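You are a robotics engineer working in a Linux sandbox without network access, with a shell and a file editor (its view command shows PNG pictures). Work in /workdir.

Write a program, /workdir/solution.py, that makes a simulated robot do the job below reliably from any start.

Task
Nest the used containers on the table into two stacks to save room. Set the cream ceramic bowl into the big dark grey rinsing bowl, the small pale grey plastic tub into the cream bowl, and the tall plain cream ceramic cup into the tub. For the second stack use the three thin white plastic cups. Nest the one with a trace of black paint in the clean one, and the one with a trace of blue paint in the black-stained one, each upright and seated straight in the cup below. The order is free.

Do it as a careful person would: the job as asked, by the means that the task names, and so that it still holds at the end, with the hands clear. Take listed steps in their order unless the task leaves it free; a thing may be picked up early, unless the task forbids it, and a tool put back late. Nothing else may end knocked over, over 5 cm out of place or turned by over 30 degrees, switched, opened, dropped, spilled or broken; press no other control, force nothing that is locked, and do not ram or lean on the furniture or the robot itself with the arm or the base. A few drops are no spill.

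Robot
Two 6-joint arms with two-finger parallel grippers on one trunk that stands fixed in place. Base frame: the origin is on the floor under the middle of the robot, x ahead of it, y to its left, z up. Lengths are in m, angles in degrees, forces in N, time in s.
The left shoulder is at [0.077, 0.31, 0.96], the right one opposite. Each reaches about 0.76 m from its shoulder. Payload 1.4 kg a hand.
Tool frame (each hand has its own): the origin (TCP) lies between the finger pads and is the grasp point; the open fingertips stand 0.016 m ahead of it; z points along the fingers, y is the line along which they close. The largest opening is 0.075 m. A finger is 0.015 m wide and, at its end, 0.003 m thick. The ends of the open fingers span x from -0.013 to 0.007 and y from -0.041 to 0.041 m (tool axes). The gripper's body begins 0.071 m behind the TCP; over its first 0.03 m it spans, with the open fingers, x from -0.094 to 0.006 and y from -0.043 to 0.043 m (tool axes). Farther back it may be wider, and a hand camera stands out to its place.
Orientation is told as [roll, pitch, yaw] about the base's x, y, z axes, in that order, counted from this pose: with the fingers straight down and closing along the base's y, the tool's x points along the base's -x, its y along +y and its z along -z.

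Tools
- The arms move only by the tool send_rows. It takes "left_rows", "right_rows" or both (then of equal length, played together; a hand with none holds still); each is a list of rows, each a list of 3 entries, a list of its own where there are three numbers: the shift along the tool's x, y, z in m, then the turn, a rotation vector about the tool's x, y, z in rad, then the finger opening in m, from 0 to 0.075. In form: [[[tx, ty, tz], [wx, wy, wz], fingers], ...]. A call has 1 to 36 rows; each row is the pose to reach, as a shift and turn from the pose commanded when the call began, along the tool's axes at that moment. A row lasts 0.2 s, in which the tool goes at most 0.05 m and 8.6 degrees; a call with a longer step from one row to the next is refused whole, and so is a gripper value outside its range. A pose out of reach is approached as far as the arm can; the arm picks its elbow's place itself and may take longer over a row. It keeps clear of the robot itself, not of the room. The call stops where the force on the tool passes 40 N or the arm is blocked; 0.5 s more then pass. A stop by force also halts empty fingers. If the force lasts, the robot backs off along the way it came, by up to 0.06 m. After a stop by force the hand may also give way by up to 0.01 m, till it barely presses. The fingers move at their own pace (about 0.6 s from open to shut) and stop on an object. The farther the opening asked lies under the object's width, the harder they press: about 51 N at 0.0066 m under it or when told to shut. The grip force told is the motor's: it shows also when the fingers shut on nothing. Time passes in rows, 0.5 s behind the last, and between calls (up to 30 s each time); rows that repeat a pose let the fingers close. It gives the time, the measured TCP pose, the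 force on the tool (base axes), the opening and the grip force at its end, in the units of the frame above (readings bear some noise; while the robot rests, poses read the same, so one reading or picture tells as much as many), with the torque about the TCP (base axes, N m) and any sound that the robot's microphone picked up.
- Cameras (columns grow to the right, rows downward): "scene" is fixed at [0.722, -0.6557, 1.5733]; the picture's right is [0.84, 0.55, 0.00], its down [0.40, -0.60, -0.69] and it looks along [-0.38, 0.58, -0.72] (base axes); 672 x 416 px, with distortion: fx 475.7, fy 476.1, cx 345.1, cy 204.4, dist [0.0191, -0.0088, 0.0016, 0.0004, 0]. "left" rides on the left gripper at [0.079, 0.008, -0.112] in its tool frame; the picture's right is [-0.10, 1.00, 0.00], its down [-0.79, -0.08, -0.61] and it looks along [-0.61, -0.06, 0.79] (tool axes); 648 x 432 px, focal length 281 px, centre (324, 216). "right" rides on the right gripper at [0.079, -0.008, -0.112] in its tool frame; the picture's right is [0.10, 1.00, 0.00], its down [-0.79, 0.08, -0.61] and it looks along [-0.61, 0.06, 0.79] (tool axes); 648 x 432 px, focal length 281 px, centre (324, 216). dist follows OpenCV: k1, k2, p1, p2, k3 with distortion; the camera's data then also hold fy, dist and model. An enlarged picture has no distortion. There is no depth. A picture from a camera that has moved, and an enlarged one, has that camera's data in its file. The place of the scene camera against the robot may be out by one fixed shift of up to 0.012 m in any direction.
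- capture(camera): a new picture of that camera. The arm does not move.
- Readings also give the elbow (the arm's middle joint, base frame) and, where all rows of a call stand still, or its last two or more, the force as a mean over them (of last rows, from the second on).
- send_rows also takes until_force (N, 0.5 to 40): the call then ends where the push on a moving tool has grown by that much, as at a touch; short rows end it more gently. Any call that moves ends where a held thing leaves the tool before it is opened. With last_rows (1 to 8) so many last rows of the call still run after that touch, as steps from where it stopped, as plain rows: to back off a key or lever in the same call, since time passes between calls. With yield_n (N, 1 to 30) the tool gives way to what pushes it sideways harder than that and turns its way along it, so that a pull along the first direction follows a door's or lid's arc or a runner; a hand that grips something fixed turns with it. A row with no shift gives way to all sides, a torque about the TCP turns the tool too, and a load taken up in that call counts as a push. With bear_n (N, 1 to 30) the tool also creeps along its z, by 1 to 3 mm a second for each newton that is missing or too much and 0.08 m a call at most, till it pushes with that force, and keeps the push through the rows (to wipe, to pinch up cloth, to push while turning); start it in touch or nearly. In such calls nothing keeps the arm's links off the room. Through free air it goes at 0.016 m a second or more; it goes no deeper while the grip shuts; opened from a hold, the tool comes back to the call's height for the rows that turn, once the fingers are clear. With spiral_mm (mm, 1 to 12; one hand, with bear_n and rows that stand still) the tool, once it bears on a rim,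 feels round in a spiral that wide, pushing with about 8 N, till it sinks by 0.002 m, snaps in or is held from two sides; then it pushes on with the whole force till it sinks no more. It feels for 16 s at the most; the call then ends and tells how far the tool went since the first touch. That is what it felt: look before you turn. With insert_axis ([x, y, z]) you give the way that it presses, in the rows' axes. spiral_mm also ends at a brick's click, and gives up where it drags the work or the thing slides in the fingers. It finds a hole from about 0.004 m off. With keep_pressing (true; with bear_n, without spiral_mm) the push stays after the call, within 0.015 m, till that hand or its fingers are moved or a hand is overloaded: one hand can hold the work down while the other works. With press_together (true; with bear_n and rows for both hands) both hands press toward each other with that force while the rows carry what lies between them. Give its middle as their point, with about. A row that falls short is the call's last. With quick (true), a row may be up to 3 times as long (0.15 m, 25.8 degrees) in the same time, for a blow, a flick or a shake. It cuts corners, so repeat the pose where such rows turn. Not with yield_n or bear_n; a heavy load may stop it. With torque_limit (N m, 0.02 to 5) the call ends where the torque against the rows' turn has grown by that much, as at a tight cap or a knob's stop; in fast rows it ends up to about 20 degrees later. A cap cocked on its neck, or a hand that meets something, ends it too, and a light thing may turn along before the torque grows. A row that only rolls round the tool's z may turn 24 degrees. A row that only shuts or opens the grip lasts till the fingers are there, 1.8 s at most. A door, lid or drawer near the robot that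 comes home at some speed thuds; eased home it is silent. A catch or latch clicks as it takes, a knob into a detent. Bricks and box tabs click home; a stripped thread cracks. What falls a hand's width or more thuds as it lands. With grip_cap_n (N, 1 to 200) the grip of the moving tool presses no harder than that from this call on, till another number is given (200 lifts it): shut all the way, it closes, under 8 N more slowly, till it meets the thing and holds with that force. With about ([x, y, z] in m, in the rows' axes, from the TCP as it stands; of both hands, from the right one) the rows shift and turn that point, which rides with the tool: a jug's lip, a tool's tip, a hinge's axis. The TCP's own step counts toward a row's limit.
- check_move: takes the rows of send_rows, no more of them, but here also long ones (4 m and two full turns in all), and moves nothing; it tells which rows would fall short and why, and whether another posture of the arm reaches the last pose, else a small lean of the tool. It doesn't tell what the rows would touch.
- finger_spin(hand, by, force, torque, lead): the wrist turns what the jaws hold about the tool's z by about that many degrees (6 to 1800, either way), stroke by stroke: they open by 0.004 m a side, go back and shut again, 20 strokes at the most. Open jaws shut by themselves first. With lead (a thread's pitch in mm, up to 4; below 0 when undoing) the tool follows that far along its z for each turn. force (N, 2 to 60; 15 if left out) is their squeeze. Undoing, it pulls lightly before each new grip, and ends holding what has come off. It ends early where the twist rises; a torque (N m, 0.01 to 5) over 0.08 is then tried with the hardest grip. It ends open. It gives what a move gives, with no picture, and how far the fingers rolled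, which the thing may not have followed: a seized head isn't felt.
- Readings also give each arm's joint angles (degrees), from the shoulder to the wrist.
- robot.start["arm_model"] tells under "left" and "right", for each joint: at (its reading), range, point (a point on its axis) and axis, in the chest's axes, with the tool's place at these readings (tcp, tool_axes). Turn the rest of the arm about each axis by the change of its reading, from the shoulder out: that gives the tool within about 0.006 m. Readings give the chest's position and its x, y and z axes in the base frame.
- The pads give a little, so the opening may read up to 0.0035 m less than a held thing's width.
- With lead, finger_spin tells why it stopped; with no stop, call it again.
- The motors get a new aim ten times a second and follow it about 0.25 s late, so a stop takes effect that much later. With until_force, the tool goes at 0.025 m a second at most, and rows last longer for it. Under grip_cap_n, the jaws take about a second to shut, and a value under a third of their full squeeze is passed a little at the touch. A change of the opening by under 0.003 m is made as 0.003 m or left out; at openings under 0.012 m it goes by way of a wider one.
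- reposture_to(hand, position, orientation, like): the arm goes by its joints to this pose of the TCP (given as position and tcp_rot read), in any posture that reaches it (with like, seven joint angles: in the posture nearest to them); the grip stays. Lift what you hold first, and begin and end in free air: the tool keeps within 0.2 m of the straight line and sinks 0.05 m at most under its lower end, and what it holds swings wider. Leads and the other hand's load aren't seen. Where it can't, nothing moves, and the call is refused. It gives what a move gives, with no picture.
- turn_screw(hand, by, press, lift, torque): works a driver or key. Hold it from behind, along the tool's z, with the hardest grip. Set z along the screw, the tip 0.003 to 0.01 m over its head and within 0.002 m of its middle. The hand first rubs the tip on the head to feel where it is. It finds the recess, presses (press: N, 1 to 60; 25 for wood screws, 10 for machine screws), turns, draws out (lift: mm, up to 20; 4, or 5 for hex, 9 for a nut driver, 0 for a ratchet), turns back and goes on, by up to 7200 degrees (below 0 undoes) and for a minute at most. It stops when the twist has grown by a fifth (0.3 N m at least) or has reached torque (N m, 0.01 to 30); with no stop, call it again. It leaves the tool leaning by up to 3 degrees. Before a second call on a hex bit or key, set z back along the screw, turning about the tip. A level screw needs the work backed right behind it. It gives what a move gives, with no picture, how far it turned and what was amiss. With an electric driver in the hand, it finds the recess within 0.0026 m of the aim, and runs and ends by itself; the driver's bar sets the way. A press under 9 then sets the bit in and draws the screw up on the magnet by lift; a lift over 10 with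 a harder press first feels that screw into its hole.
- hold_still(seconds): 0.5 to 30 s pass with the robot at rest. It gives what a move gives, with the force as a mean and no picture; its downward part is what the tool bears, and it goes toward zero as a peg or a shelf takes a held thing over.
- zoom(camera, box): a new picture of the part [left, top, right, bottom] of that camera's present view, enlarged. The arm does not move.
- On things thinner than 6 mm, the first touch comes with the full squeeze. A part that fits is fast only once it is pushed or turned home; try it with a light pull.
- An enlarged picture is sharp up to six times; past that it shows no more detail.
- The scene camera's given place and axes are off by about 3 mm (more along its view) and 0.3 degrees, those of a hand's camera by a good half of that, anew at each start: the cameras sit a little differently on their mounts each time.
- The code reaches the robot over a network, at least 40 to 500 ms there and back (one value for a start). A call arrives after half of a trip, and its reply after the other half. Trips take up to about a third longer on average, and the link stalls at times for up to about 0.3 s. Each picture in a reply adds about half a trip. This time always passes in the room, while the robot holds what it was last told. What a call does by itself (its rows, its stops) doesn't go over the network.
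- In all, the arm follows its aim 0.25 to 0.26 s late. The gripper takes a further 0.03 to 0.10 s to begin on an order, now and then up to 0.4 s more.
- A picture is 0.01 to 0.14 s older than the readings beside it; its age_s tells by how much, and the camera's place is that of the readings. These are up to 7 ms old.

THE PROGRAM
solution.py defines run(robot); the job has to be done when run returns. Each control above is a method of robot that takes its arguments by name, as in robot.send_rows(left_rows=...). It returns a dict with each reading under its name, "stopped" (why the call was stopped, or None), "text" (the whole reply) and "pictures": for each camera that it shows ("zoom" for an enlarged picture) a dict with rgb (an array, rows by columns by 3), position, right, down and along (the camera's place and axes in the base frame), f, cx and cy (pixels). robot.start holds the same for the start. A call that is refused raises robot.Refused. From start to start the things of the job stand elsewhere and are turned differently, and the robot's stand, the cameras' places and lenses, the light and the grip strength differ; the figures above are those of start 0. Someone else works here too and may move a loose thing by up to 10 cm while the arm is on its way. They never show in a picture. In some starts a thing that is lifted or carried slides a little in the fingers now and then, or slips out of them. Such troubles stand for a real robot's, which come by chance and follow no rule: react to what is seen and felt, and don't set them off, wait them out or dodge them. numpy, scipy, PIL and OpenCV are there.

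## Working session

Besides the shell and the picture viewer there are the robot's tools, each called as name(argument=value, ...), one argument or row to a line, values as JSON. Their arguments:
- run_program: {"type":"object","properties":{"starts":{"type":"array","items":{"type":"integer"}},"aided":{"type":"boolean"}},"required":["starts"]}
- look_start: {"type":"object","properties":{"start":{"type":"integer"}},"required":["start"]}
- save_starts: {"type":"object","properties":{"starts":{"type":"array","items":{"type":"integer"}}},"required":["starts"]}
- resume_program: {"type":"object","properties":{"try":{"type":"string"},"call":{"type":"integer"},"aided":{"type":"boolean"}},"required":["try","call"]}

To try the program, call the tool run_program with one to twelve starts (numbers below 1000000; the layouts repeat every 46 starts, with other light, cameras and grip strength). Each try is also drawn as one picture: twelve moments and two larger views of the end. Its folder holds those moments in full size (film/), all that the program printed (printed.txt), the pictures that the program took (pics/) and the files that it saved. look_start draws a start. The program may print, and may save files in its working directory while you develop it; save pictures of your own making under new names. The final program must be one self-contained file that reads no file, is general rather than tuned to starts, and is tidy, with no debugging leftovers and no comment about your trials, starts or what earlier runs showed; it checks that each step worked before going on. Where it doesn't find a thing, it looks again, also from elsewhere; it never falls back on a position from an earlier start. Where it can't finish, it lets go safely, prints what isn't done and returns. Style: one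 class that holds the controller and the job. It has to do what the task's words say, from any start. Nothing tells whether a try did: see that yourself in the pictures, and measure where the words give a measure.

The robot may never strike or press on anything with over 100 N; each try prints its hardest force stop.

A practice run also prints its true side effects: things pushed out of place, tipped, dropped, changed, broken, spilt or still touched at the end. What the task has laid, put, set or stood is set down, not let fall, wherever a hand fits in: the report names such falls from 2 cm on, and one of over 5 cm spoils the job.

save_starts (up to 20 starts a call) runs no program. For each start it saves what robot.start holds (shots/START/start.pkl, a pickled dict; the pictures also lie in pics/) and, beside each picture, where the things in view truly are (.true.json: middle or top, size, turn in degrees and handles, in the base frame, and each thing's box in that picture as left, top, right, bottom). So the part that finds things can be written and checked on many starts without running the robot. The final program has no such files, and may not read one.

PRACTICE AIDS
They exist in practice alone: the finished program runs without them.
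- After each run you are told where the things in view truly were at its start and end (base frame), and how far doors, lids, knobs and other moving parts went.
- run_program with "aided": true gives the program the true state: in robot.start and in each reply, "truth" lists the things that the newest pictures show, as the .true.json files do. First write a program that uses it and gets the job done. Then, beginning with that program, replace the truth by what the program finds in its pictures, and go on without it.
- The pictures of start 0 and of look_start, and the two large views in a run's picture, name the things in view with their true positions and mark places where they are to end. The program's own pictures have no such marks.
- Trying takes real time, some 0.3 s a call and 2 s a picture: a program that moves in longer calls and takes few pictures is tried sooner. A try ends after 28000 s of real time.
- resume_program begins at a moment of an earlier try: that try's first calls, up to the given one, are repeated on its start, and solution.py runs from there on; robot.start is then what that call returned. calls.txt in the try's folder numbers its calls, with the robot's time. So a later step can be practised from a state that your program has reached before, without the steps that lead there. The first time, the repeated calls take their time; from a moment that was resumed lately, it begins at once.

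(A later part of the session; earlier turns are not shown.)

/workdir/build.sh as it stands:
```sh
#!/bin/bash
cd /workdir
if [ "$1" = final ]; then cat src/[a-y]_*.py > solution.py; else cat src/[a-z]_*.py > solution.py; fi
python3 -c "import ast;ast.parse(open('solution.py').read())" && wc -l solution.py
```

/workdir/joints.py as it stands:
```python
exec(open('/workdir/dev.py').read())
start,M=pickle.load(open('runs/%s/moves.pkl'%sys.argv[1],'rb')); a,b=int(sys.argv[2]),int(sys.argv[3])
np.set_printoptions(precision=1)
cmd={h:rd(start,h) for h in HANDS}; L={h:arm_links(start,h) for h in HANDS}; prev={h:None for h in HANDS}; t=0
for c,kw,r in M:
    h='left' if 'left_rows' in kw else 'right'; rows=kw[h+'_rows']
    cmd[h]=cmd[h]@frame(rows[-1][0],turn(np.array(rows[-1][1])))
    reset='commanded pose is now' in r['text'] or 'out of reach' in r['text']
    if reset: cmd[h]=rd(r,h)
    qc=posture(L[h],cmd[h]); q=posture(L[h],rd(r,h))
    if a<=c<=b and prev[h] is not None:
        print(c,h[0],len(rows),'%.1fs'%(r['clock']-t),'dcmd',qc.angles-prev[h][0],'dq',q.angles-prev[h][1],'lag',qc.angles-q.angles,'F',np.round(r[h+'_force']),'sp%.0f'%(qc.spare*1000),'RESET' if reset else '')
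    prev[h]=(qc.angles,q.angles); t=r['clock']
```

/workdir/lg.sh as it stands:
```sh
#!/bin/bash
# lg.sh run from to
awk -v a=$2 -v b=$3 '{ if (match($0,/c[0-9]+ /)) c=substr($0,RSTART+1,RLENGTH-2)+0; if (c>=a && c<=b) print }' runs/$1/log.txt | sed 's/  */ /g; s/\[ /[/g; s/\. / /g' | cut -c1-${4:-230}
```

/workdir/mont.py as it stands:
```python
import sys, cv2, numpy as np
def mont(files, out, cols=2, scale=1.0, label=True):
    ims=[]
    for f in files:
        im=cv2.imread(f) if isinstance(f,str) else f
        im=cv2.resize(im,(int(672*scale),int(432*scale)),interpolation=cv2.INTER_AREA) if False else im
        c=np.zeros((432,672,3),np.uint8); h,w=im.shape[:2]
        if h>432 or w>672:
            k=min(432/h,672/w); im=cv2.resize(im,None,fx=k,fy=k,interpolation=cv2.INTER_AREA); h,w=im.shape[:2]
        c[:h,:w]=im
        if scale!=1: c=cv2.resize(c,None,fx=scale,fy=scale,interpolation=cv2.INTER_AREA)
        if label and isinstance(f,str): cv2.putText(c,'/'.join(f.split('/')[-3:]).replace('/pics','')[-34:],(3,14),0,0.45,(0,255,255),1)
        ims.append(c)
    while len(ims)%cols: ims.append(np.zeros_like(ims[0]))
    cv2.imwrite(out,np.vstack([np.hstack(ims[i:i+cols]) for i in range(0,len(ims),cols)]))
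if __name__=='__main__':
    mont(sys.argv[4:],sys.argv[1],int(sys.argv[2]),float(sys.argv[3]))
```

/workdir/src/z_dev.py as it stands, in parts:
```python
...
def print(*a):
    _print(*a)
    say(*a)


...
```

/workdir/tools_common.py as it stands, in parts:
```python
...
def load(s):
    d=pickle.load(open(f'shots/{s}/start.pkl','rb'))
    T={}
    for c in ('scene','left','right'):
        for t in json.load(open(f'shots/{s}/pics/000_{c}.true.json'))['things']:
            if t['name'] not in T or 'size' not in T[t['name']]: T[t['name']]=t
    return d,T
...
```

```bash
cd /workdir && python3 mont.py pics/m.png 2 1 runs/016_start14/v143.jpg runs/016_start14/v147.jpg runs/016_start14/v165.jpg runs/016_start14/v169.jpg; python3 joints.py 016_start14 140 150;  python3 joints.py 016_start14 164 171; ./lg.sh 016_start14 182 215 200 | grep -v "down\|touch"; python3 - <<'E'
import pickle
start,M=pickle.load(open('/workdir/runs/016_start14/moves.pkl','rb'))
for c,kw,r in M:
    if c in (48,50,146,148,168,170):
        h='left' if 'left_rows' in kw else 'right'
        print(c,len(kw[h+'_rows']),r[h+'_position'],r[h+'_width'],[l for l in r['text'].split('\n') if not l.startswith(('left','right','chest'))])
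E
```

```text
140 r 4 3.1s dcmd [-0.1  2.4  0.2 -2.2  0.3  0.7] dq [ 0.   2.6 -1.  -0.5  0.2  0.6] lag [ 0.4  0.3 -0.2 -0.2  0.5  0.4] F [ 2. -0.  1.] sp22 
141 r 3 1.7s dcmd [-0.1  1.   1.3 -3.   0.2  0. ] dq [-0.   0.7  1.2 -3.1  0.5  0.4] lag [ 0.3  0.6 -0.1 -0.1  0.2 -0. ] F [0. 0. 2.] sp23 
142 r 2 1.6s dcmd [-0.1  0.3  0.2  0.  -0.3 -0.4] dq [-0.1  0.7 -0.1 -0.2 -0.5 -0.1] lag [ 0.4  0.2  0.2  0.1  0.4 -0.3] F [-10.  -5.   2.] sp23 
144 r 4 3.4s dcmd [ 0.  0.  0. -0.  0.  0.] dq [ 0.1 -0.1 -0.4 -0.1  0.2  0.1] lag [ 0.3  0.3  0.6  0.2  0.2 -0.3] F [-4. -2.  3.] sp23 
145 r 6 2.3s dcmd [ 0.1 -3.3 -1.5  4.8  0.1 -0. ] dq [ 0.  -1.3 -0.5  4.  -0.1 -0. ] lag [ 0.4 -1.7 -0.5  1.   0.4 -0.3] F [ 1.  0. -3.] sp21 
146 r 5 2.2s dcmd [ 0.  -2.  -1.1  0.8  0.1  0. ] dq [-0.  -0.8 -0.7  3.4 -0.  -0. ] lag [ 0.4 -2.9 -0.9 -1.5  0.5 -0.2] F [ 8.  4. -4.] sp20 
148 r 14 3.4s dcmd [-0.4 -6.6  0.4  7.3 -0.4  0.3] dq [ 0.  -9.5 -0.4  5.8  0.2  0.1] lag [0. 0. 0. 0. 0. 0.] F [ 0. -1. -1.] sp21 RESET
150 r 20 6.5s dcmd [ -2.6 -25.3  44.9 -19.4  -2.3  -1.2] dq [ -2.3 -24.3  44.4 -18.9  -1.9  -0.8] lag [-0.4 -1.   0.6 -0.5 -0.4 -0.4] F [ 6.  2. -0.] sp113 
164 l 3 1.8s dcmd [-0.2  0.6  2.  -3.4 -0.2 -0.3] dq [-0.1 -0.3  4.  -5.5  0.   0. ] lag [-0.2  1.6 -2.   1.5  0.1 -1.4] F [-6.  2.  1.] sp6 
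166 l 4 3.5s dcmd [-0.  0.  0.  0.  0.  0.] dq [ 0.   0.4 -0.7 -0.2 -0.3 -0.1] lag [-0.2  1.2 -1.3  1.7  0.4 -1.3] F [-3.  2.  1.] sp6 
167 l 6 2.5s dcmd [ 0.1 -3.4 -1.1  4.6  0.1 -0. ] dq [-0.  -1.8  0.5  4.3  0.4 -0.2] lag [-0.1 -0.4 -2.8  1.9  0.1 -1.1] F [14. -4. -4.] sp5 
168 l 5 2.1s dcmd [ 0.1 -1.7 -1.4  0.2 -0.3  0.2] dq [-0.   0.1 -3.5  4.1  0.  -0. ] lag [-0.  -2.2 -0.7 -1.9 -0.2 -0.9] F [ 3. -1. -4.] sp4 
170 l 6 3.4s dcmd [-0.  -9.   8.8  0.1  0.2  1. ] dq [ -0.1 -11.2   8.1  -1.9  -0.    0.1] lag [0. 0. 0. 0. 0. 0.] F [ 0.  0. -1.] sp11 RESET
c182 t429 r grasp:1242 sup0.68/224 d[1.2 -1.9 1.9] [-0.4 -0.5 -0.1] w42.2 g0 F[1 -0 2.] mug@[685 -6.] z0.750 t0 y97
 place mug True 0.82/138 [0.8 0.7 -0.5]
c184 t435 r grasp:1245 sup0.51/247 d[0.4 -0.7 -0.5] [0 -0.6 -0.4] w42.2 g0 F[-8 -4 0.] 
 place mug True 0.58/154 [0.2 0.2 -0.2]
c187 t440 r grasp:1249 sup0.57/132 d[0.1 0.6 -0.2] [-0.2 -0.1 -0.1] w42.2 g0 F[-13 -6 2.] 
 place mug True 0.71/62 [-0.1 -0.1 -0 ]
 c187 grasp [-2 0.1 1.7] F [-13 -6 2.]
c191 t448 r advance:1454 sup0.50/104 d[-1.5 -0.3 -3.3] [-0.1 0.5 -0.5] w8.4 g57 F[-2 -0 -4.] | grip0.72/63 [-5.8 -2.1 7.3] [-2.8 -4.8 -1.9] lean2.7 z0.7716 mug@[682 -4.] z0.770 t2 y111
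c196 t464 r place:1297 sup0.78/51 d[-0.4 1.7 -0.3] [0.2 0.1 0.3] w8.4 g57 F[0 0 -0.] | grip0.75/63 [-0.1 -1 3.3] [-1 2.8 0.7] lean2.2 z0.8706 mug@[385 41.] z0.869 t0 y102
 place tub True 0.80/51 [-0.1 -0.1 0 ]
c199 t469 r place:1299 sup0.65/31 d[-0.5 0.6 0.7] [0.1 0.1 0 ] w8.4 g57 F[-5 -5 -4.] | grip0.68/54 [-1.4 -0.5 -1 ] [-0 0.2 0.7] lean0.7 z0.8671 mug@[502 58.] z0.864 t2 y103
 place tub True 0.64/32 [-0.3 0 -0.1]
c202 t474 r place:1302 sup0.68/56 d[0.2 -1.1 0.3] [0.1 0.1 0.1] w8.4 g57 F[0 0 1.] | grip0.64/54 [0 0.1 0.1] [0.2 0.2 0.2] lean0.2 z0.8479 mug@[504 56.] z0.845 t3 y102
 place tub True 0.71/57 [0.4 0.6 -0.3]
 c203 bias [2.6 0.2 -0 ] F [0 0 1.]
 c205 entry [-0.2 -0.6 59.8] F [-2 -2 -0.]
c211 t487 r place:1318 sup0.42/199 d[-1.5 1.2 -0.4] [-0.5 0.3 0.1] w8.4 g57 F[-0 -0 1.] | grip0.63/34 [0.4 0.3 -0.6] [0.1 -0 0.1] lean0.4 z0.7870 tub@[503 56.] z0.777 t2 y-127 bowl@[504 56.] z0.761 t1
 REL mug truth [-2 2.]
48 4 [0.4024, 0.3947, 0.8264] 0.0038 ['clock: 153.0']
50 5 [0.4078, 0.394, 0.9095] 0.0 ['clock: 156.6', 'stopped in row 5 (left hand): the held thing left the tool; the commanded pose is now the measured one']
146 5 [0.692, 0.0097, 0.8472] 0.0084 ['clock: 341.4']
148 14 [0.6898, 0.0085, 0.944] 0.0 ['clock: 344.8', 'stopped in row 5 (right hand): the held thing left the tool; the commanded pose is now the measured one']
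168 5 [0.6738, -0.0026, 0.8486] 0.0092 ['clock: 394.1']
170 6 [0.6714, -0.0011, 0.9251] 0.0 ['clock: 397.5', 'stopped in row 3 (left hand): the held thing left the tool; the commanded pose is now the measured one']
```

View /workdir/pics/m.png

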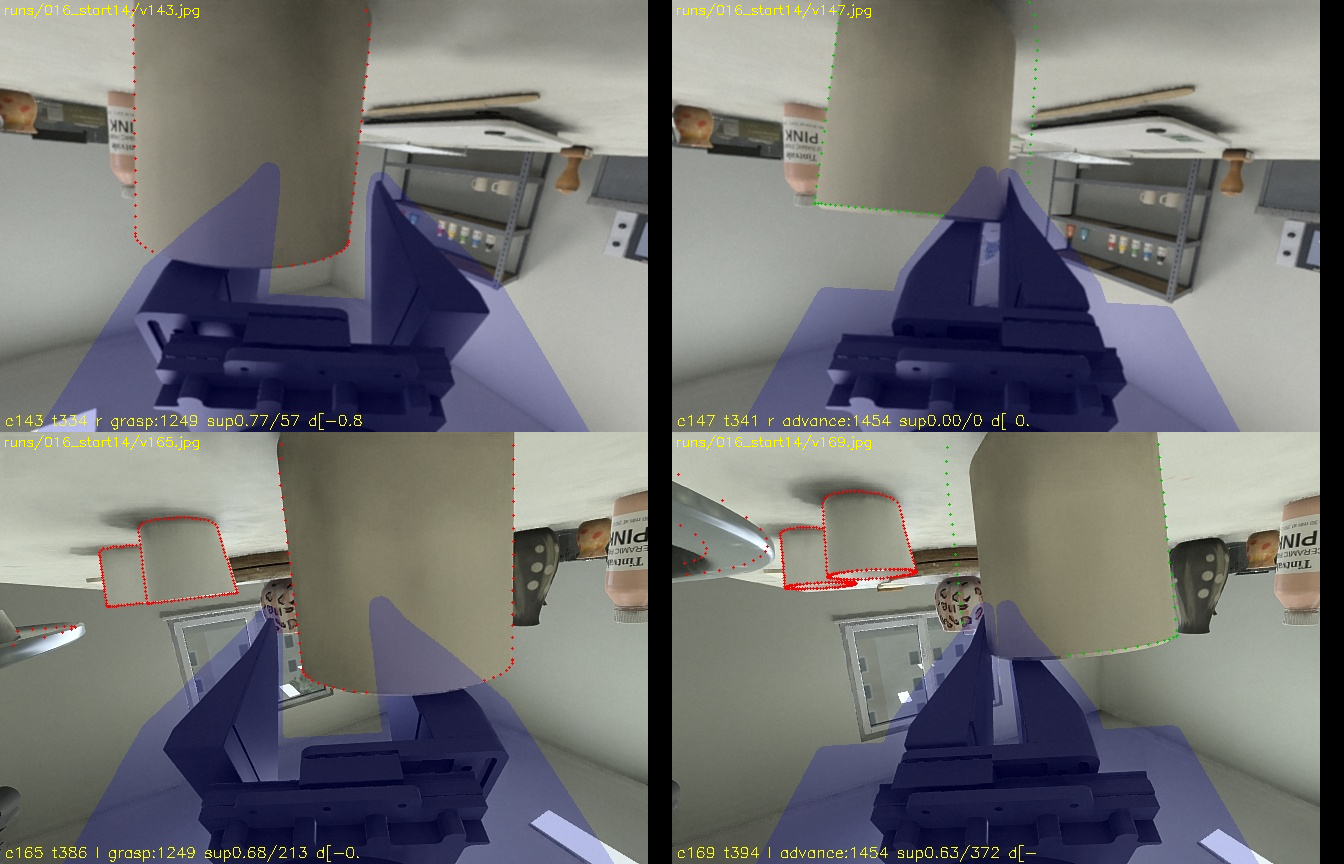

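```bash
cd /workdir && cat > solution.py <<'E'
import pickle,numpy as np
from scipy.spatial.transform import Rotation
def run(robot):
    out=[]; h='right'
    def snap(tag,r):
        p=robot.capture(camera=h); t=[x for x in p['truth'] if x['name']=='blank cup']
        print(tag,r['clock'],r[h+'_position'],r[h+'_width'],r[h+'_grip_force'],r[h+'_force'][2],t and (t[0]['centre'],t[0]['tilt']),r['stopped'])
        out.append(p['pictures'][h])
    def up(r,d,w,n=3):
        R=Rotation.from_euler('xyz',r[h+'_tcp_rot'],degrees=True).as_matrix()@np.diag([-1,1,-1])
        return robot.send_rows(**{h+'_rows':[[(R.T@np.array([0,0,d*(k+1)/n])).tolist(),[0,0,0],w] for k in range(n)]})
    r=robot.hold_still(seconds=0.5); snap('open',r)
    r=up(r,0,0.0,4); snap('shut',r)
    r=robot.hold_still(seconds=2); snap('wait',r)
    for k in range(9):
        r=up(r,0.015,0.0); snap('up',r)
    pickle.dump(out,open('burst.pkl','wb'))
E
```

```text
(no output)
```

resume_program(
  try="016_start14",
  call=143,
  aided=true,
)

```text
start 14: the program ran to its end; ended at 362 s after 24 calls; force stops 0; side effects: blank cup is still touched; picture: runs/017_start14/film.png
truly, at the start (base frame, m): blank bowl middle [0.439, 0.343, 0.778], turned 51.0 degrees; grey rinsing bowl middle [0.504, 0.055, 0.782], turned 105.0 degrees; shard tub middle [0.63, 0.25, 0.78], turned -90.0 degrees; blank cup middle [0.704, -0.024, 0.795], turned -173.0 degrees; black paint cup middle [0.434, -0.166, 0.778], turned -104.0 degrees; mixing cup middle [0.623, -0.136, 0.778], turned -9.0 degrees; blue paint cup middle [0.571, -0.249, 0.778], turned 81.0 degrees
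truly, at the end (base frame, m): blank bowl middle [0.504, 0.056, 0.789], turned 21.0 degrees; grey rinsing bowl middle [0.504, 0.055, 0.782], turned 105.0 degrees; blank cup middle [0.707, -0.02, 0.846], turned -146.0 degrees; black paint cup middle [0.434, -0.166, 0.778], turned -104.0 degrees; mixing cup middle [0.623, -0.136, 0.778], turned -9.0 degrees; blue paint cup middle [0.571, -0.249, 0.778], turned 81.0 degrees; wooden stirring stick middle [0.75, 0.16, 0.754], turned 0.0 degrees; kitchen scale tare button middle [0.718, 0.219, 0.769], slid to -0.0 (shut 0.0, open 0.002); kitchen scale middle [0.8, 0.28, 0.759], turned -86.0 degrees; painted tile middle [1.02, 0.12, 0.754], turned -82.0 degrees; lid middle [1.12, -0.04, 0.893], turned -70.0 degrees; paint bottle middle [1.12, -0.04, 0.824], turned -70.0 degrees
truly, parts that move: lilac turntable turns from 0 (shut) to 360 (open) degrees: -0 at the start, -0 to -0 on the way, -0 at the end; kitchen scale tare button slides from 0 (shut) to 2 (open) mm: -0 at the start, -0 to -0 on the way, -0 at the end
open 335.7 [0.6991, 0.0129, 0.8342] 0.055 0.0 1.2 ([0.704, -0.024, 0.795], 0) None
shut 338.4 [0.7023, 0.0146, 0.841] 0.0107 57.2 2.5 ([0.727, -0.015, 0.8], 10) None
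wait 342.0 [0.7023, 0.0147, 0.841] 0.0107 57.2 2.7 ([0.727, -0.015, 0.8], 10) None
up 344.1 [0.7009, 0.0142, 0.8428] 0.0103 56.8 0.6 ([0.727, -0.015, 0.801], 11) None
up 346.2 [0.698, 0.0135, 0.8442] 0.0084 57.1 -2.7 ([0.727, -0.014, 0.801], 13) None
up 348.4 [0.6927, 0.0113, 0.8444] 0.0084 57.0 -3.2 ([0.721, -0.017, 0.8], 10) None
up 350.5 [0.6873, 0.0089, 0.8447] 0.0084 57.4 -4.8 ([0.713, -0.02, 0.799], 8) None
up 352.6 [0.6845, 0.0079, 0.8568] 0.0084 56.9 -4.9 ([0.71, -0.022, 0.812], 8) None
up 354.7 [0.6857, 0.0084, 0.8769] 0.013 0.1 -3.4 ([0.712, -0.018, 0.81], 6) None
up 356.9 [0.6832, 0.0072, 0.8848] 0.004 56.5 -5.6 ([0.708, -0.02, 0.816], 6) None
up 359.1 [0.6825, 0.0069, 0.8998] 0.004 56.8 -4.2 ([0.708, -0.02, 0.83], 6) None
up 361.2 [0.6824, 0.0062, 0.9153] 0.004 56.6 -4.7 ([0.707, -0.02, 0.846], 6) None
```

```bash
cd /workdir && ls && ./build.sh && wc -l src/*.py solution.py && cat src/a_base.py src/b_vision.py
```

```text
build.sh
burst.py
burst2.py
dev.py
diag.py
edit.py
joints.py
kin.py
lg.sh
mont.py
offline_plan.py
pics
route_diag.py
runs
shots
solution.py
spare.py
src
src_old
start0
tools_common.py
1672 solution.py
   144 src/a_base.py
   329 src/b_vision.py
   184 src/c_arm.py
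   214 src/d_head.py
   293 src/e_see.py
   366 src/f_job.py
   142 src/z_dev.py
  1672 solution.py
  3344 total
"""Nest the containers on the table into two stacks.

Every container is a known shape of revolution.  Its outline is fitted to the edges in the pictures: the
scene camera gives a map of the table, the hand cameras tie each arm to that map and show how a thing
sits in the fingers.  A container is carried by a pinch on its wall, just under the rim.
"""
from collections import Counter
from itertools import product

import cv2
import numpy as np
from scipy.linalg import block_diag
from scipy.ndimage import maximum_filter
from scipy.spatial.transform import Rotation

TABLE = 0.75
UP = np.array([0.0, 0.0, 1.0])
TOOL_DOWN = np.diag([-1.0, 1.0, -1.0])
HANDS = ("left", "right")
WORK_AREA = ((0.12, 0.98), (-0.8, 0.8))


class Record:
    """Named values; two records are equal only if they are the same one."""

    def __init__(self, **values):
        self.__dict__.update(values)


def shape(profile, inner, oval=1.0, pinch=0.0, seat=0.0, hub=0.0):
    """A container's shape, told in mm.

    profile is the outside as (radius, height) from the rim to the foot, inner the radius inside the rim,
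    pinch how far the fingers reach down the wall, and seat how far the foot stands above that of its host.
    hub is the height, on its axis, of the point on which a guest has to be centred to stand upright.
    """
    wall = np.array(profile) / 1000.0
    height = wall[0, 1]
    wall[:, 1] -= height
    return Record(wall=wall, radius=wall[0, 0], height=height, inner=inner / 1000.0, oval=oval,
                  pinch=pinch / 1000.0, seat=seat / 1000.0, hub=hub / 1000.0)


SHAPES = {
    "basin": shape([(107.8, 63), (93.5, 60), (70, 0)], 91.5, oval=0.785),
    "bowl": shape([(70, 55), (68, 44), (63.5, 31), (55.5, 19), (45, 10), (33, 4), (28, 0)], 67.2,
                  pinch=24, seat=12, hub=70),
    "tub": shape([(49.8, 59.5), (43.4, 2), (41.6, 0)], 48.2, pinch=22, seat=15, hub=20),
    "mug": shape([(42, 88.5), (40.3, 14), (38.8, 6), (35, 0)], 36.7, pinch=22, seat=4),
    "cup": shape([(33.9, 54.7), (27.5, 1), (26.5, 0)], 32.7, pinch=18, seat=31, hub=40),
}


# ---------------------------------------------------------------------------------------------- geometry

def unit(v):
    return v / np.maximum(np.linalg.norm(v, axis=-1, keepdims=True), 1e-12)


def turn(vector):
    return Rotation.from_rotvec(np.reshape(vector, (-1, 3))).as_matrix().reshape(np.shape(vector) + (3,))


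def turn_of(matrix):
    return Rotation.from_matrix(matrix.reshape(-1, 3, 3)).as_rotvec().reshape(matrix.shape[:-1])


def frame(position, axes=np.eye(3)):
    position = np.asarray(position, float)
    out = np.zeros(np.broadcast_shapes(position.shape[:-1], axes.shape[:-2]) + (4, 4))
    out[..., :3, :3], out[..., :3, 3], out[..., 3, 3] = axes, position, 1.0
    return out


def inverse(pose):
    return np.linalg.inv(pose)


def apply(pose, points):
    """Points after one rigid move, or after each of many."""
    shift = pose[:3, 3] if pose.ndim == 2 else pose[..., None, :3, 3]
    return points @ np.swapaxes(pose[..., :3, :3], -1, -2) + shift


def motion(twist, pivot):
    """The rigid move that turns by twist[3:] about the pivot and then shifts by twist[:3]."""
    axes = turn(twist[..., 3:])
    return frame(pivot + twist[..., :3] - axes @ pivot, axes)


def nudged(pose, twist):
    """A pose turned on the spot and shifted, both in the base's axes."""
    return frame(pose[..., :3, 3] + twist[..., :3], turn(twist[..., 3:]) @ pose[..., :3, :3])


def shifted(pose, shift):
    return frame(pose[..., :3, 3] + shift, pose[..., :3, :3])


def twist_between(start, end):
    """The twist by which start is nudged into end."""
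    return np.concatenate([end[..., :3, 3] - start[..., :3, 3],
                           turn_of(end[..., :3, :3] @ np.swapaxes(start[..., :3, :3], -1, -2))], -1)


def box_points(x, y, z):
    return np.stack(np.meshgrid(x, y, z), -1).reshape(-1, 3)


def lean_of(pose):
    """Degrees by which a container's axis is off the vertical."""
    return np.degrees(np.arccos(np.clip(pose[2, 2], -1, 1)))


def body(kind, pose):
    """A container; the pose has its origin in the middle of the rim and its z along the axis."""
    return Record(kind=kind, shape=SHAPES[kind], pose=pose, name=kind, host=None, paint=None)


def apart(one, other):
    return np.linalg.norm(one.pose[:2, 3] - other.pose[:2, 3])


def ring(form, radius, z, count=72):
    angle = np.linspace(0, 2 * np.pi, count, endpoint=False)
    return np.stack([radius * np.cos(angle), radius * form.oval * np.sin(angle), np.full(count, z)], -1)


def radial(thing, points):
    """Distance from the axis (an oval is made round) and height over the rim of points."""
    local = apply(inverse(thing.pose), points)
    return np.hypot(local[..., 0], local[..., 1] / thing.shape.oval), local[..., 2]


def wall_radius(form, z):
    return np.interp(z, form.wall[::-1, 1], form.wall[::-1, 0])


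def foot_of(thing):
    return apply(thing.pose, -UP * thing.shape.height)


def moved(things, move):
    return [body(thing.kind, move @ thing.pose) for thing in things]


# ------------------------------------------------------------------------------------------------ vision

BINS = 12
FEWEST_MARKS = 14


def make_view(picture):
    """A picture with its camera, made ready for looking for edges."""
    rgb = picture["rgb"].astype(np.float32)
    axes, _, back = np.linalg.svd(np.column_stack([picture[k] for k in ("right", "down", "along")]))
    smooth = cv2.GaussianBlur(rgb, (0, 0), 0.9)
    gx = cv2.Sobel(smooth, cv2.CV_32F, 1, 0, scale=1 / 8)
    gy = cv2.Sobel(smooth, cv2.CV_32F, 0, 1, scale=1 / 8)
    grain = float(np.percentile(np.sqrt((gx ** 2 + gy ** 2).mean(2)), 35))
    return Record(rgb=rgb, smooth=smooth, gx=gx, gy=gy, faint=max(0.6, 2.0 * grain),
                  pose=frame(picture["position"], axes @ back), dist=picture.get("dist"),
                  focal=np.array([picture["f"], picture.get("fy", picture["f"])]),
                  centre=np.array([picture["cx"], picture["cy"]]) - 0.5,
                  size=np.array(rgb.shape[1::-1]), clear=np.ones(rgb.shape[:2], np.uint8), fields={})


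def project(view, points):
    local = (points - view.pose[:3, 3]) @ view.pose[:3, :3]
    xy = local[..., :2] / np.maximum(local[..., 2:], 1e-3)
    if view.dist is not None:
        k1, k2, p1, p2, k3 = view.dist
        x, y = xy[..., 0], xy[..., 1]
        r2 = np.minimum(x * x + y * y, 1.5)
        gain = 1 + r2 * (k1 + r2 * (k2 + r2 * k3))
        xy = np.stack([x * gain + 2 * p1 * x * y + p2 * (r2 + 2 * x * x),
                       y * gain + p1 * (r2 + 2 * y * y) + 2 * p2 * x * y], -1)
    return xy * view.focal + view.centre


def in_sight(view, pixels):
    """Which pixels lie in the picture and aren't covered by the robot."""
    at = np.rint(np.clip(pixels, -1, view.size)).astype(int)
    inside = np.all((at >= 2) & (at < view.size - 2), -1)
    at = np.clip(at, 0, view.size - 1)
    return inside & (view.clear[at[..., 1], at[..., 0]] > 0)


def sample(image, pixels):
    flat = pixels.reshape(len(pixels), -1, 2).astype(np.float32)
    values = cv2.remap(image, flat, None, cv2.INTER_LINEAR, borderMode=cv2.BORDER_REPLICATE)
    return values.reshape(pixels.shape[:-1] + image.shape[2:])


def hidden_by(thing, eye, points):
    """Which points lie behind the wall or the floor of a container."""
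    form = thing.shape
    to_local = inverse(thing.pose)
    start, ends = apply(to_local, eye), apply(to_local, points)
    rays = ends - start
    rise = np.where(np.abs(rays[:, 2]) < 1e-6, 1e-6, rays[:, 2])
    share = np.sort(np.clip((np.array([0.0, -form.height])[:, None] - start[2]) / rise, 0, 1), 0)
    steps = share[0] + np.linspace(0, 1, 14)[:, None] * (share[1] - share[0])
    way = start + steps[..., None] * rays
    off = np.hypot(way[..., 0], way[..., 1] / form.oval) - wall_radius(form, way[..., 2])
    through_wall = (off.min(0) < 0.001) & (off.max(0) > form.inner - form.radius - 0.001)
    through_floor = (off.min(0) < 0) & (np.minimum(start[2], ends[:, 2]) < -form.height)
    return (share[1] > share[0]) & (through_wall | through_floor)


def outline(thing, eye, others=(), count=64):
    """Points and tangents of the edges that a container shows to an eye, and which of them are rim."""
    form = thing.shape
    local_eye = apply(inverse(thing.pose), eye)
    rim = ring(form, form.radius, 0.0, count)
    points, tangents, on_rim = [], [], []

    def add_ring(circle, keep):
        points.append(circle[keep])
        tangents.append((np.roll(circle, -1, 0) - np.roll(circle, 1, 0))[keep])
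        on_rim.append(np.ones(len(points[-1]), bool))

    from_above = local_eye[2] > 0.08 * np.linalg.norm(local_eye)
    everywhere = np.ones(count, bool)
    if from_above:
        add_ring(ring(form, form.inner, 0.0, count), everywhere)
    if form.oval < 1:
        add_ring(rim, everywhere)
    else:
        mesh = np.concatenate([ring(form, r, z, count) for r, z in form.wall])
        ahead = unit(mesh.mean(0) - local_eye)
        across = np.linalg.svd(ahead[None])[2][1:]
        rays = mesh - local_eye
        flat = (rays @ across.T) / np.maximum(rays @ ahead, 1e-3)[:, None]
        hull = cv2.convexHull(flat.astype(np.float32) * 1000, returnPoints=False).ravel()
        add_ring(rim, everywhere if from_above else np.isin(np.arange(count), hull))
        after = np.roll(hull, -1)
        length = np.linalg.norm(flat[after] - flat[hull], axis=1)
        spacing = length.sum() / (1.3 * count)
        length[(hull < count) & (after < count)] = 0
        run = np.cumsum(length)
        marks = np.arange(spacing / 2, run[-1], spacing)
        edge = np.searchsorted(run, marks)
        chord = mesh[after[edge]] - mesh[hull[edge]]
        points.append(mesh[after[edge]] - chord * ((run[edge] - marks) / length[edge])[:, None])
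        tangents.append(chord)
        on_rim.append(np.zeros(len(marks), bool))
    points = apply(thing.pose, np.concatenate(points))
    tangents = unit(np.concatenate(tangents)) @ thing.pose[:3, :3].T
    keep = np.ones(len(points), bool)
    for other in others:
        if other is not thing:
            keep &= ~hidden_by(other, eye, points)
    return points[keep], tangents[keep], np.concatenate(on_rim)[keep]


def edge_field(view, spread):
    """For each direction, how clear an edge that runs that way lies within some pixels of each pixel."""
    if spread not in view.fields:
        xx, xy, yy = ((a * b).mean(2) for a, b in ((view.gx, view.gx), (view.gx, view.gy), (view.gy, view.gy)))
        energy = xx + yy + 1e-9
        strength = energy / (energy + view.faint ** 2) * view.clear
        kernel = cv2.getStructuringElement(cv2.MORPH_ELLIPSE, (2 * spread + 1, 2 * spread + 1))
        layers = []
        for angle in np.arange(BINS) * np.pi / BINS:
            c, s = np.float32(np.cos(angle)), np.float32(np.sin(angle))
            share = (xx * s * s - 2 * xy * s * c + yy * c * c) / energy
            layers.append(cv2.dilate(strength * share ** 6, kernel))
        layers = np.array(layers)
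        view.fields[spread] = layers - 0.6 * np.roll(layers, BINS // 2, 0)
    return view.fields[spread]


def sweep(view, points, tangents, moves, spread):
    """How well the picture shows these edges after each of the rigid moves."""
    field = edge_field(view, spread)
    scores = []
    for part in np.array_split(moves, 1 + len(moves) // 1000):
        pixels = project(view, apply(part, points))
        heading = project(view, apply(part, points + 0.001 * tangents)) - pixels
        way = np.rint(np.arctan2(heading[..., 1], heading[..., 0]) * BINS / np.pi).astype(int) % BINS
        seen = in_sight(view, pixels)
        at = np.rint(np.clip(pixels, 0, view.size - 1)).astype(int)
        total = (field[way, at[..., 1], at[..., 0]] * seen).sum(1)
        scores.append(total / np.maximum(seen.sum(1), 0.7 * len(points)))
    return np.concatenate(scores)


def edges_in_sight(view, things, others, count=64):
    parts = [outline(thing, view.pose[:3, 3], list(others) + list(things), count) for thing in things]
    points, tangents, on_rim = (np.concatenate(column) for column in zip(*parts))
    seen = in_sight(view, project(view, points))
    return points[seen], tangents[seen], on_rim[seen]


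def edge_marks(view, things, others, reach):
    """For each outline point in sight: its pixel normal and the edge strength along that normal."""
    points, tangents, on_rim = edges_in_sight(view, things, others)
    if len(points) < FEWEST_MARKS:
        return None
    pixels = project(view, points)
    along = unit(project(view, points + 0.0005 * tangents) - pixels)
    normal = along[:, ::-1] * [1, -1]
    offsets = np.arange(-reach, reach + 0.01, 0.5)
    line = pixels[:, None] + offsets[:, None] * normal[:, None]
    patch = line[:, :, None] + np.array([-2.0, 0.0, 2.0])[:, None] * along[:, None, None]
    gx, gy = sample(view.gx, patch).mean(2), sample(view.gy, patch).mean(2)
    across = ((gx * normal[:, :1, None] + gy * normal[:, 1:, None]) ** 2).mean(2)
    askew = ((gx * along[:, :1, None] + gy * along[:, 1:, None]) ** 2).mean(2)
    peak = np.ones_like(across, bool)
    peak[:, 1:-1] = (across[:, 1:-1] >= across[:, :-2]) & (across[:, 1:-1] > across[:, 2:])
    peak[:, [0, -1]] = False
    strength = across / (across + 6 * askew + view.faint ** 2) * peak * in_sight(view, line)
    return Record(points=points, pixels=pixels, normal=normal, offsets=offsets, strength=strength, on_rim=on_rim)


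def doubt_of(shift, degrees):
    """Covariance of a twist, from the spreads along and about the base's axes."""
    return np.diag(np.concatenate([np.ones(3) * shift, np.ones(3) * np.radians(degrees)]) ** 2)


def fit(view, things, others, doubt, pivot, twist, widths):
    """Move containers as one rigid group till their outlines lie on the picture's edges.

    Gives the move, its twist about the pivot with a covariance, and the support: the share of the
    outline in sight that lies on an edge.
    """
    prior = np.linalg.inv(doubt)
    for width in widths:
        move = motion(twist, pivot)
        marks = edge_marks(view, moved(things, move), others, np.ceil(2.5 * width))
        if marks is None:
            return Record(move=np.eye(4), twist=np.zeros(6), doubt=doubt, support=0.0, rim=0.0, count=0)
        lever = marks.points - pivot - twist[:3]
        nudges = [np.broadcast_to(e, lever.shape) for e in np.eye(3)] + [np.cross(e, lever) for e in np.eye(3)]
        slope = np.stack([((project(view, marks.points + 1e-4 * n) - marks.pixels) * marks.normal).sum(1) / 1e-4
                          for n in nudges], 1)
        step = np.zeros(6)
        for _ in range(6):
            near = marks.strength * np.exp(-0.5 * ((marks.offsets - (slope @ step)[:, None]) / width) ** 2)
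            total = near.sum(1)
            aim = (near * marks.offsets).sum(1) / (total + 1e-9)
            weight = total / (total + 0.3) / (3 * width ** 2)
            normal = (slope.T * weight) @ slope + prior
            step = np.linalg.solve(normal, slope.T @ (weight * aim) - prior @ twist)
        twist = twist + step
    hit = near.max(1)
    return Record(move=motion(twist, pivot), twist=twist, doubt=np.linalg.inv(normal), support=hit.mean(),
                  rim=hit[marks.on_rim].mean() if marks.on_rim.any() else 0.0, count=len(hit))


def locate(view, things, others, doubt, pivot=None):
    """Like fit, but first searches all over the range that the doubt allows."""
    pivot = things[0].pose[:3, 3] if pivot is None else pivot
    others = [other for other in others if other not in things]
    points, tangents, _ = edges_in_sight(view, things, others, 40 if len(things) < 3 else 24)
    starts, fine = [np.zeros(6)], max(1.0, view.focal[0] / 2000)
    if len(points) >= FEWEST_MARKS / 2:
        dice = np.random.default_rng(0)
        root = np.linalg.cholesky(doubt)
        draws = dice.standard_normal((1500, 6))
        strays = project(view, apply(motion(draws[:50] @ root.T, pivot), points)) - project(view, points)
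        blur, scale = np.median(np.linalg.norm(strays, axis=-1)), 1.0
        while scale == 1.0 or blur * scale > 3:
            moves = motion(draws @ root.T, pivot)
            scores = sweep(view, points, tangents, moves, int(np.clip(blur * scale / 4, 1, 12)))
            best = draws[np.argsort(0.004 * (draws ** 2).sum(1) - scores)[:30]]
            scale *= 0.45
            draws = np.concatenate([best, np.repeat(best, 30, 0) + scale * dice.standard_normal((900, 6))])
        starts = best[[0, 4, 12]] @ root.T
    fits = [fit(view, things, others, doubt, pivot, start, fine * np.array([3, 2, 1.5, 1, 1])) for start in starts]
    return max(fits, key=lambda f: f.support - 0.002 * f.twist @ np.linalg.solve(doubt, f.twist))


def standing(kind):
    return body(kind, frame(UP * (TABLE + SHAPES[kind].height)))


def stood_up(pose, form, eye):
    """A pose that was seen from an eye, slid along the line of sight till it stands upright on the table."""
    share = (TABLE + form.height - eye[2]) / (pose[2, 3] - eye[2])
    return frame(eye + share * (pose[:3, 3] - eye), turn(UP * np.arctan2(pose[1, 0], pose[0, 0])))


def candidates(view, stack, count, area, known):
    """The likeliest level moves that bring a stack to where the view shows one like it, the best first."""
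    top = stack[-1]
    form, pivot = top.shape, top.pose[:3, 3]
    oval = form.oval < 1
    step = 0.007 if oval else 0.0035
    xs, ys = (np.arange(low, high, step) for low, high in area)
    grid = box_points(xs, ys, [pivot[2]])
    pixels = project(view, grid)
    seen = np.all((pixels > 0) & (pixels < view.size), 1)
    for other in known:
        seen &= radial(other, grid)[0] > other.shape.radius
    if not seen.any():
        return []
    distance = np.median(np.linalg.norm(grid[seen] - view.pose[:3, 3], axis=1))
    spread = int(np.clip(round(0.6 * step * view.focal[0] / distance), 1, 8))
    circles = [apply(top.pose, ring(form, r, 0.0, 48)[k::2]) for k, r in enumerate((form.radius, form.inner))]
    tangents = unit(np.concatenate([np.roll(c, -1, 0) - np.roll(c, 1, 0) for c in circles]))
    yaws = np.radians(np.arange(0, 180, 15)) if oval else [0.0]
    twists = np.array([np.c_[grid - pivot, np.tile(UP * yaw, (len(grid), 1))] for yaw in yaws])
    scores = np.zeros((len(yaws), len(grid)))
    for row, twist in zip(scores, twists):
        row[seen] = sweep(view, np.concatenate(circles), tangents, motion(twist[seen], pivot), spread)
    chart = scores.max(0).reshape(len(ys), len(xs))
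    peaks = np.flatnonzero((chart == maximum_filter(chart, 7)) & (chart > 0.15))
    found = []
    for k in peaks[np.argsort(-chart.ravel()[peaks])][:3 * count]:
        move = motion(twists[scores[:, k].argmax(), k], pivot)
        result = fit(view, moved(stack, move), known, doubt_of([0.01, 0.01, 0.005], [0.3, 0.3, 15]), grid[k],
                     np.zeros(6), (1.5 * spread, spread, 1, 1))
        guess = Record(stack=stack, move=result.move @ move, support=result.support, place=grid[k] + result.twist[:3])
        if result.count and all(np.linalg.norm((guess.place - other.place)[:2]) > 0.008 for other in found):
            found.append(guess)
    return sorted(found, key=lambda guess: -guess.support)[:count]


def colours_at(view, points, blockers):
    """The picture's colours at those of the points that are in sight."""
    keep = in_sight(view, project(view, points))
    for blocker in blockers:
        keep &= ~hidden_by(blocker, view.pose[:3, 3], points)
    return sample(view.smooth, project(view, points[keep])[None])[0] + 1.0 if keep.any() else np.zeros((0, 3))


def wall_colours(view, thing, others):
    """Colours of the inside of a container's wall, a little under the rim."""
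    form = thing.shape
    gap = form.radius - form.inner + 0.002
    points = np.concatenate([ring(form, wall_radius(form, z) - gap, z, 48) for z in (-0.008, -0.014, -0.02)])
    return colours_at(view, apply(thing.pose, points), [thing, *others])


def has_its_colour(view, thing, others):
    """Whether a container is as plain, as bright and as warm in tone against the table as its kind is."""
    form = thing.shape
    around = np.concatenate([ring(form, form.radius + gap, -form.height, 48) for gap in (0.02, 0.035, 0.05)])
    table, wall = colours_at(view, apply(thing.pose, around), [thing, *others]), wall_colours(view, thing, others)
    if len(table) < 10 or len(wall) < 10:
        return False
    red, green, blue = np.median(wall, 0) / np.median(table, 0)
    warmth, mottle = np.log(red / blue), np.log(wall[:, 0] / wall[:, 2]).std()
    if thing.kind == "basin":
        return green < 0.6
    return mottle < 0.06 and green > 0.5 and (warmth > 0.05 if thing.kind in ("bowl", "mug") else abs(warmth) < 0.08)


def looks_bare(view, spot, others):
    """Whether the table is plain and light where a container is to stand."""
    form = spot.shape
    disc = np.concatenate([ring(form, r, -form.height, 36) for r in np.arange(0.005, form.radius + 0.025, 0.005)])
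    colours = colours_at(view, apply(spot.pose, disc), others)
    if len(colours) < 0.7 * len(disc):
        return False
    usual = np.median(colours, 0)
    return np.abs(colours / usual - 1).max() < 0.12 and usual[1] > 0.7 * np.percentile(view.rgb[..., 1], 90)


def paint_in(view, cup, others):
    """"black", "blue" or "clean" by what lies on a cup's floor; None where too little of it shows."""
    form = cup.shape
    floor = np.concatenate([ring(form, r, 0.004 - form.height, n) for r, n in
                            ((0.024, 48), (0.021, 42), (0.018, 36), (0.014, 28), (0.009, 18))])
    seen, wall = colours_at(view, apply(cup.pose, floor), [cup, *others]), wall_colours(view, cup, others)
    if len(seen) < 8 or len(wall) < 8:
        return None
    red, green, blue = np.median(seen, 0) / np.median(wall, 0)
    if blue > 1.4 * red and blue > 0.4:
        return "blue"
    return "black" if green < 0.45 else "clean" if green > 0.6 and blue < 1.15 * red else None
```

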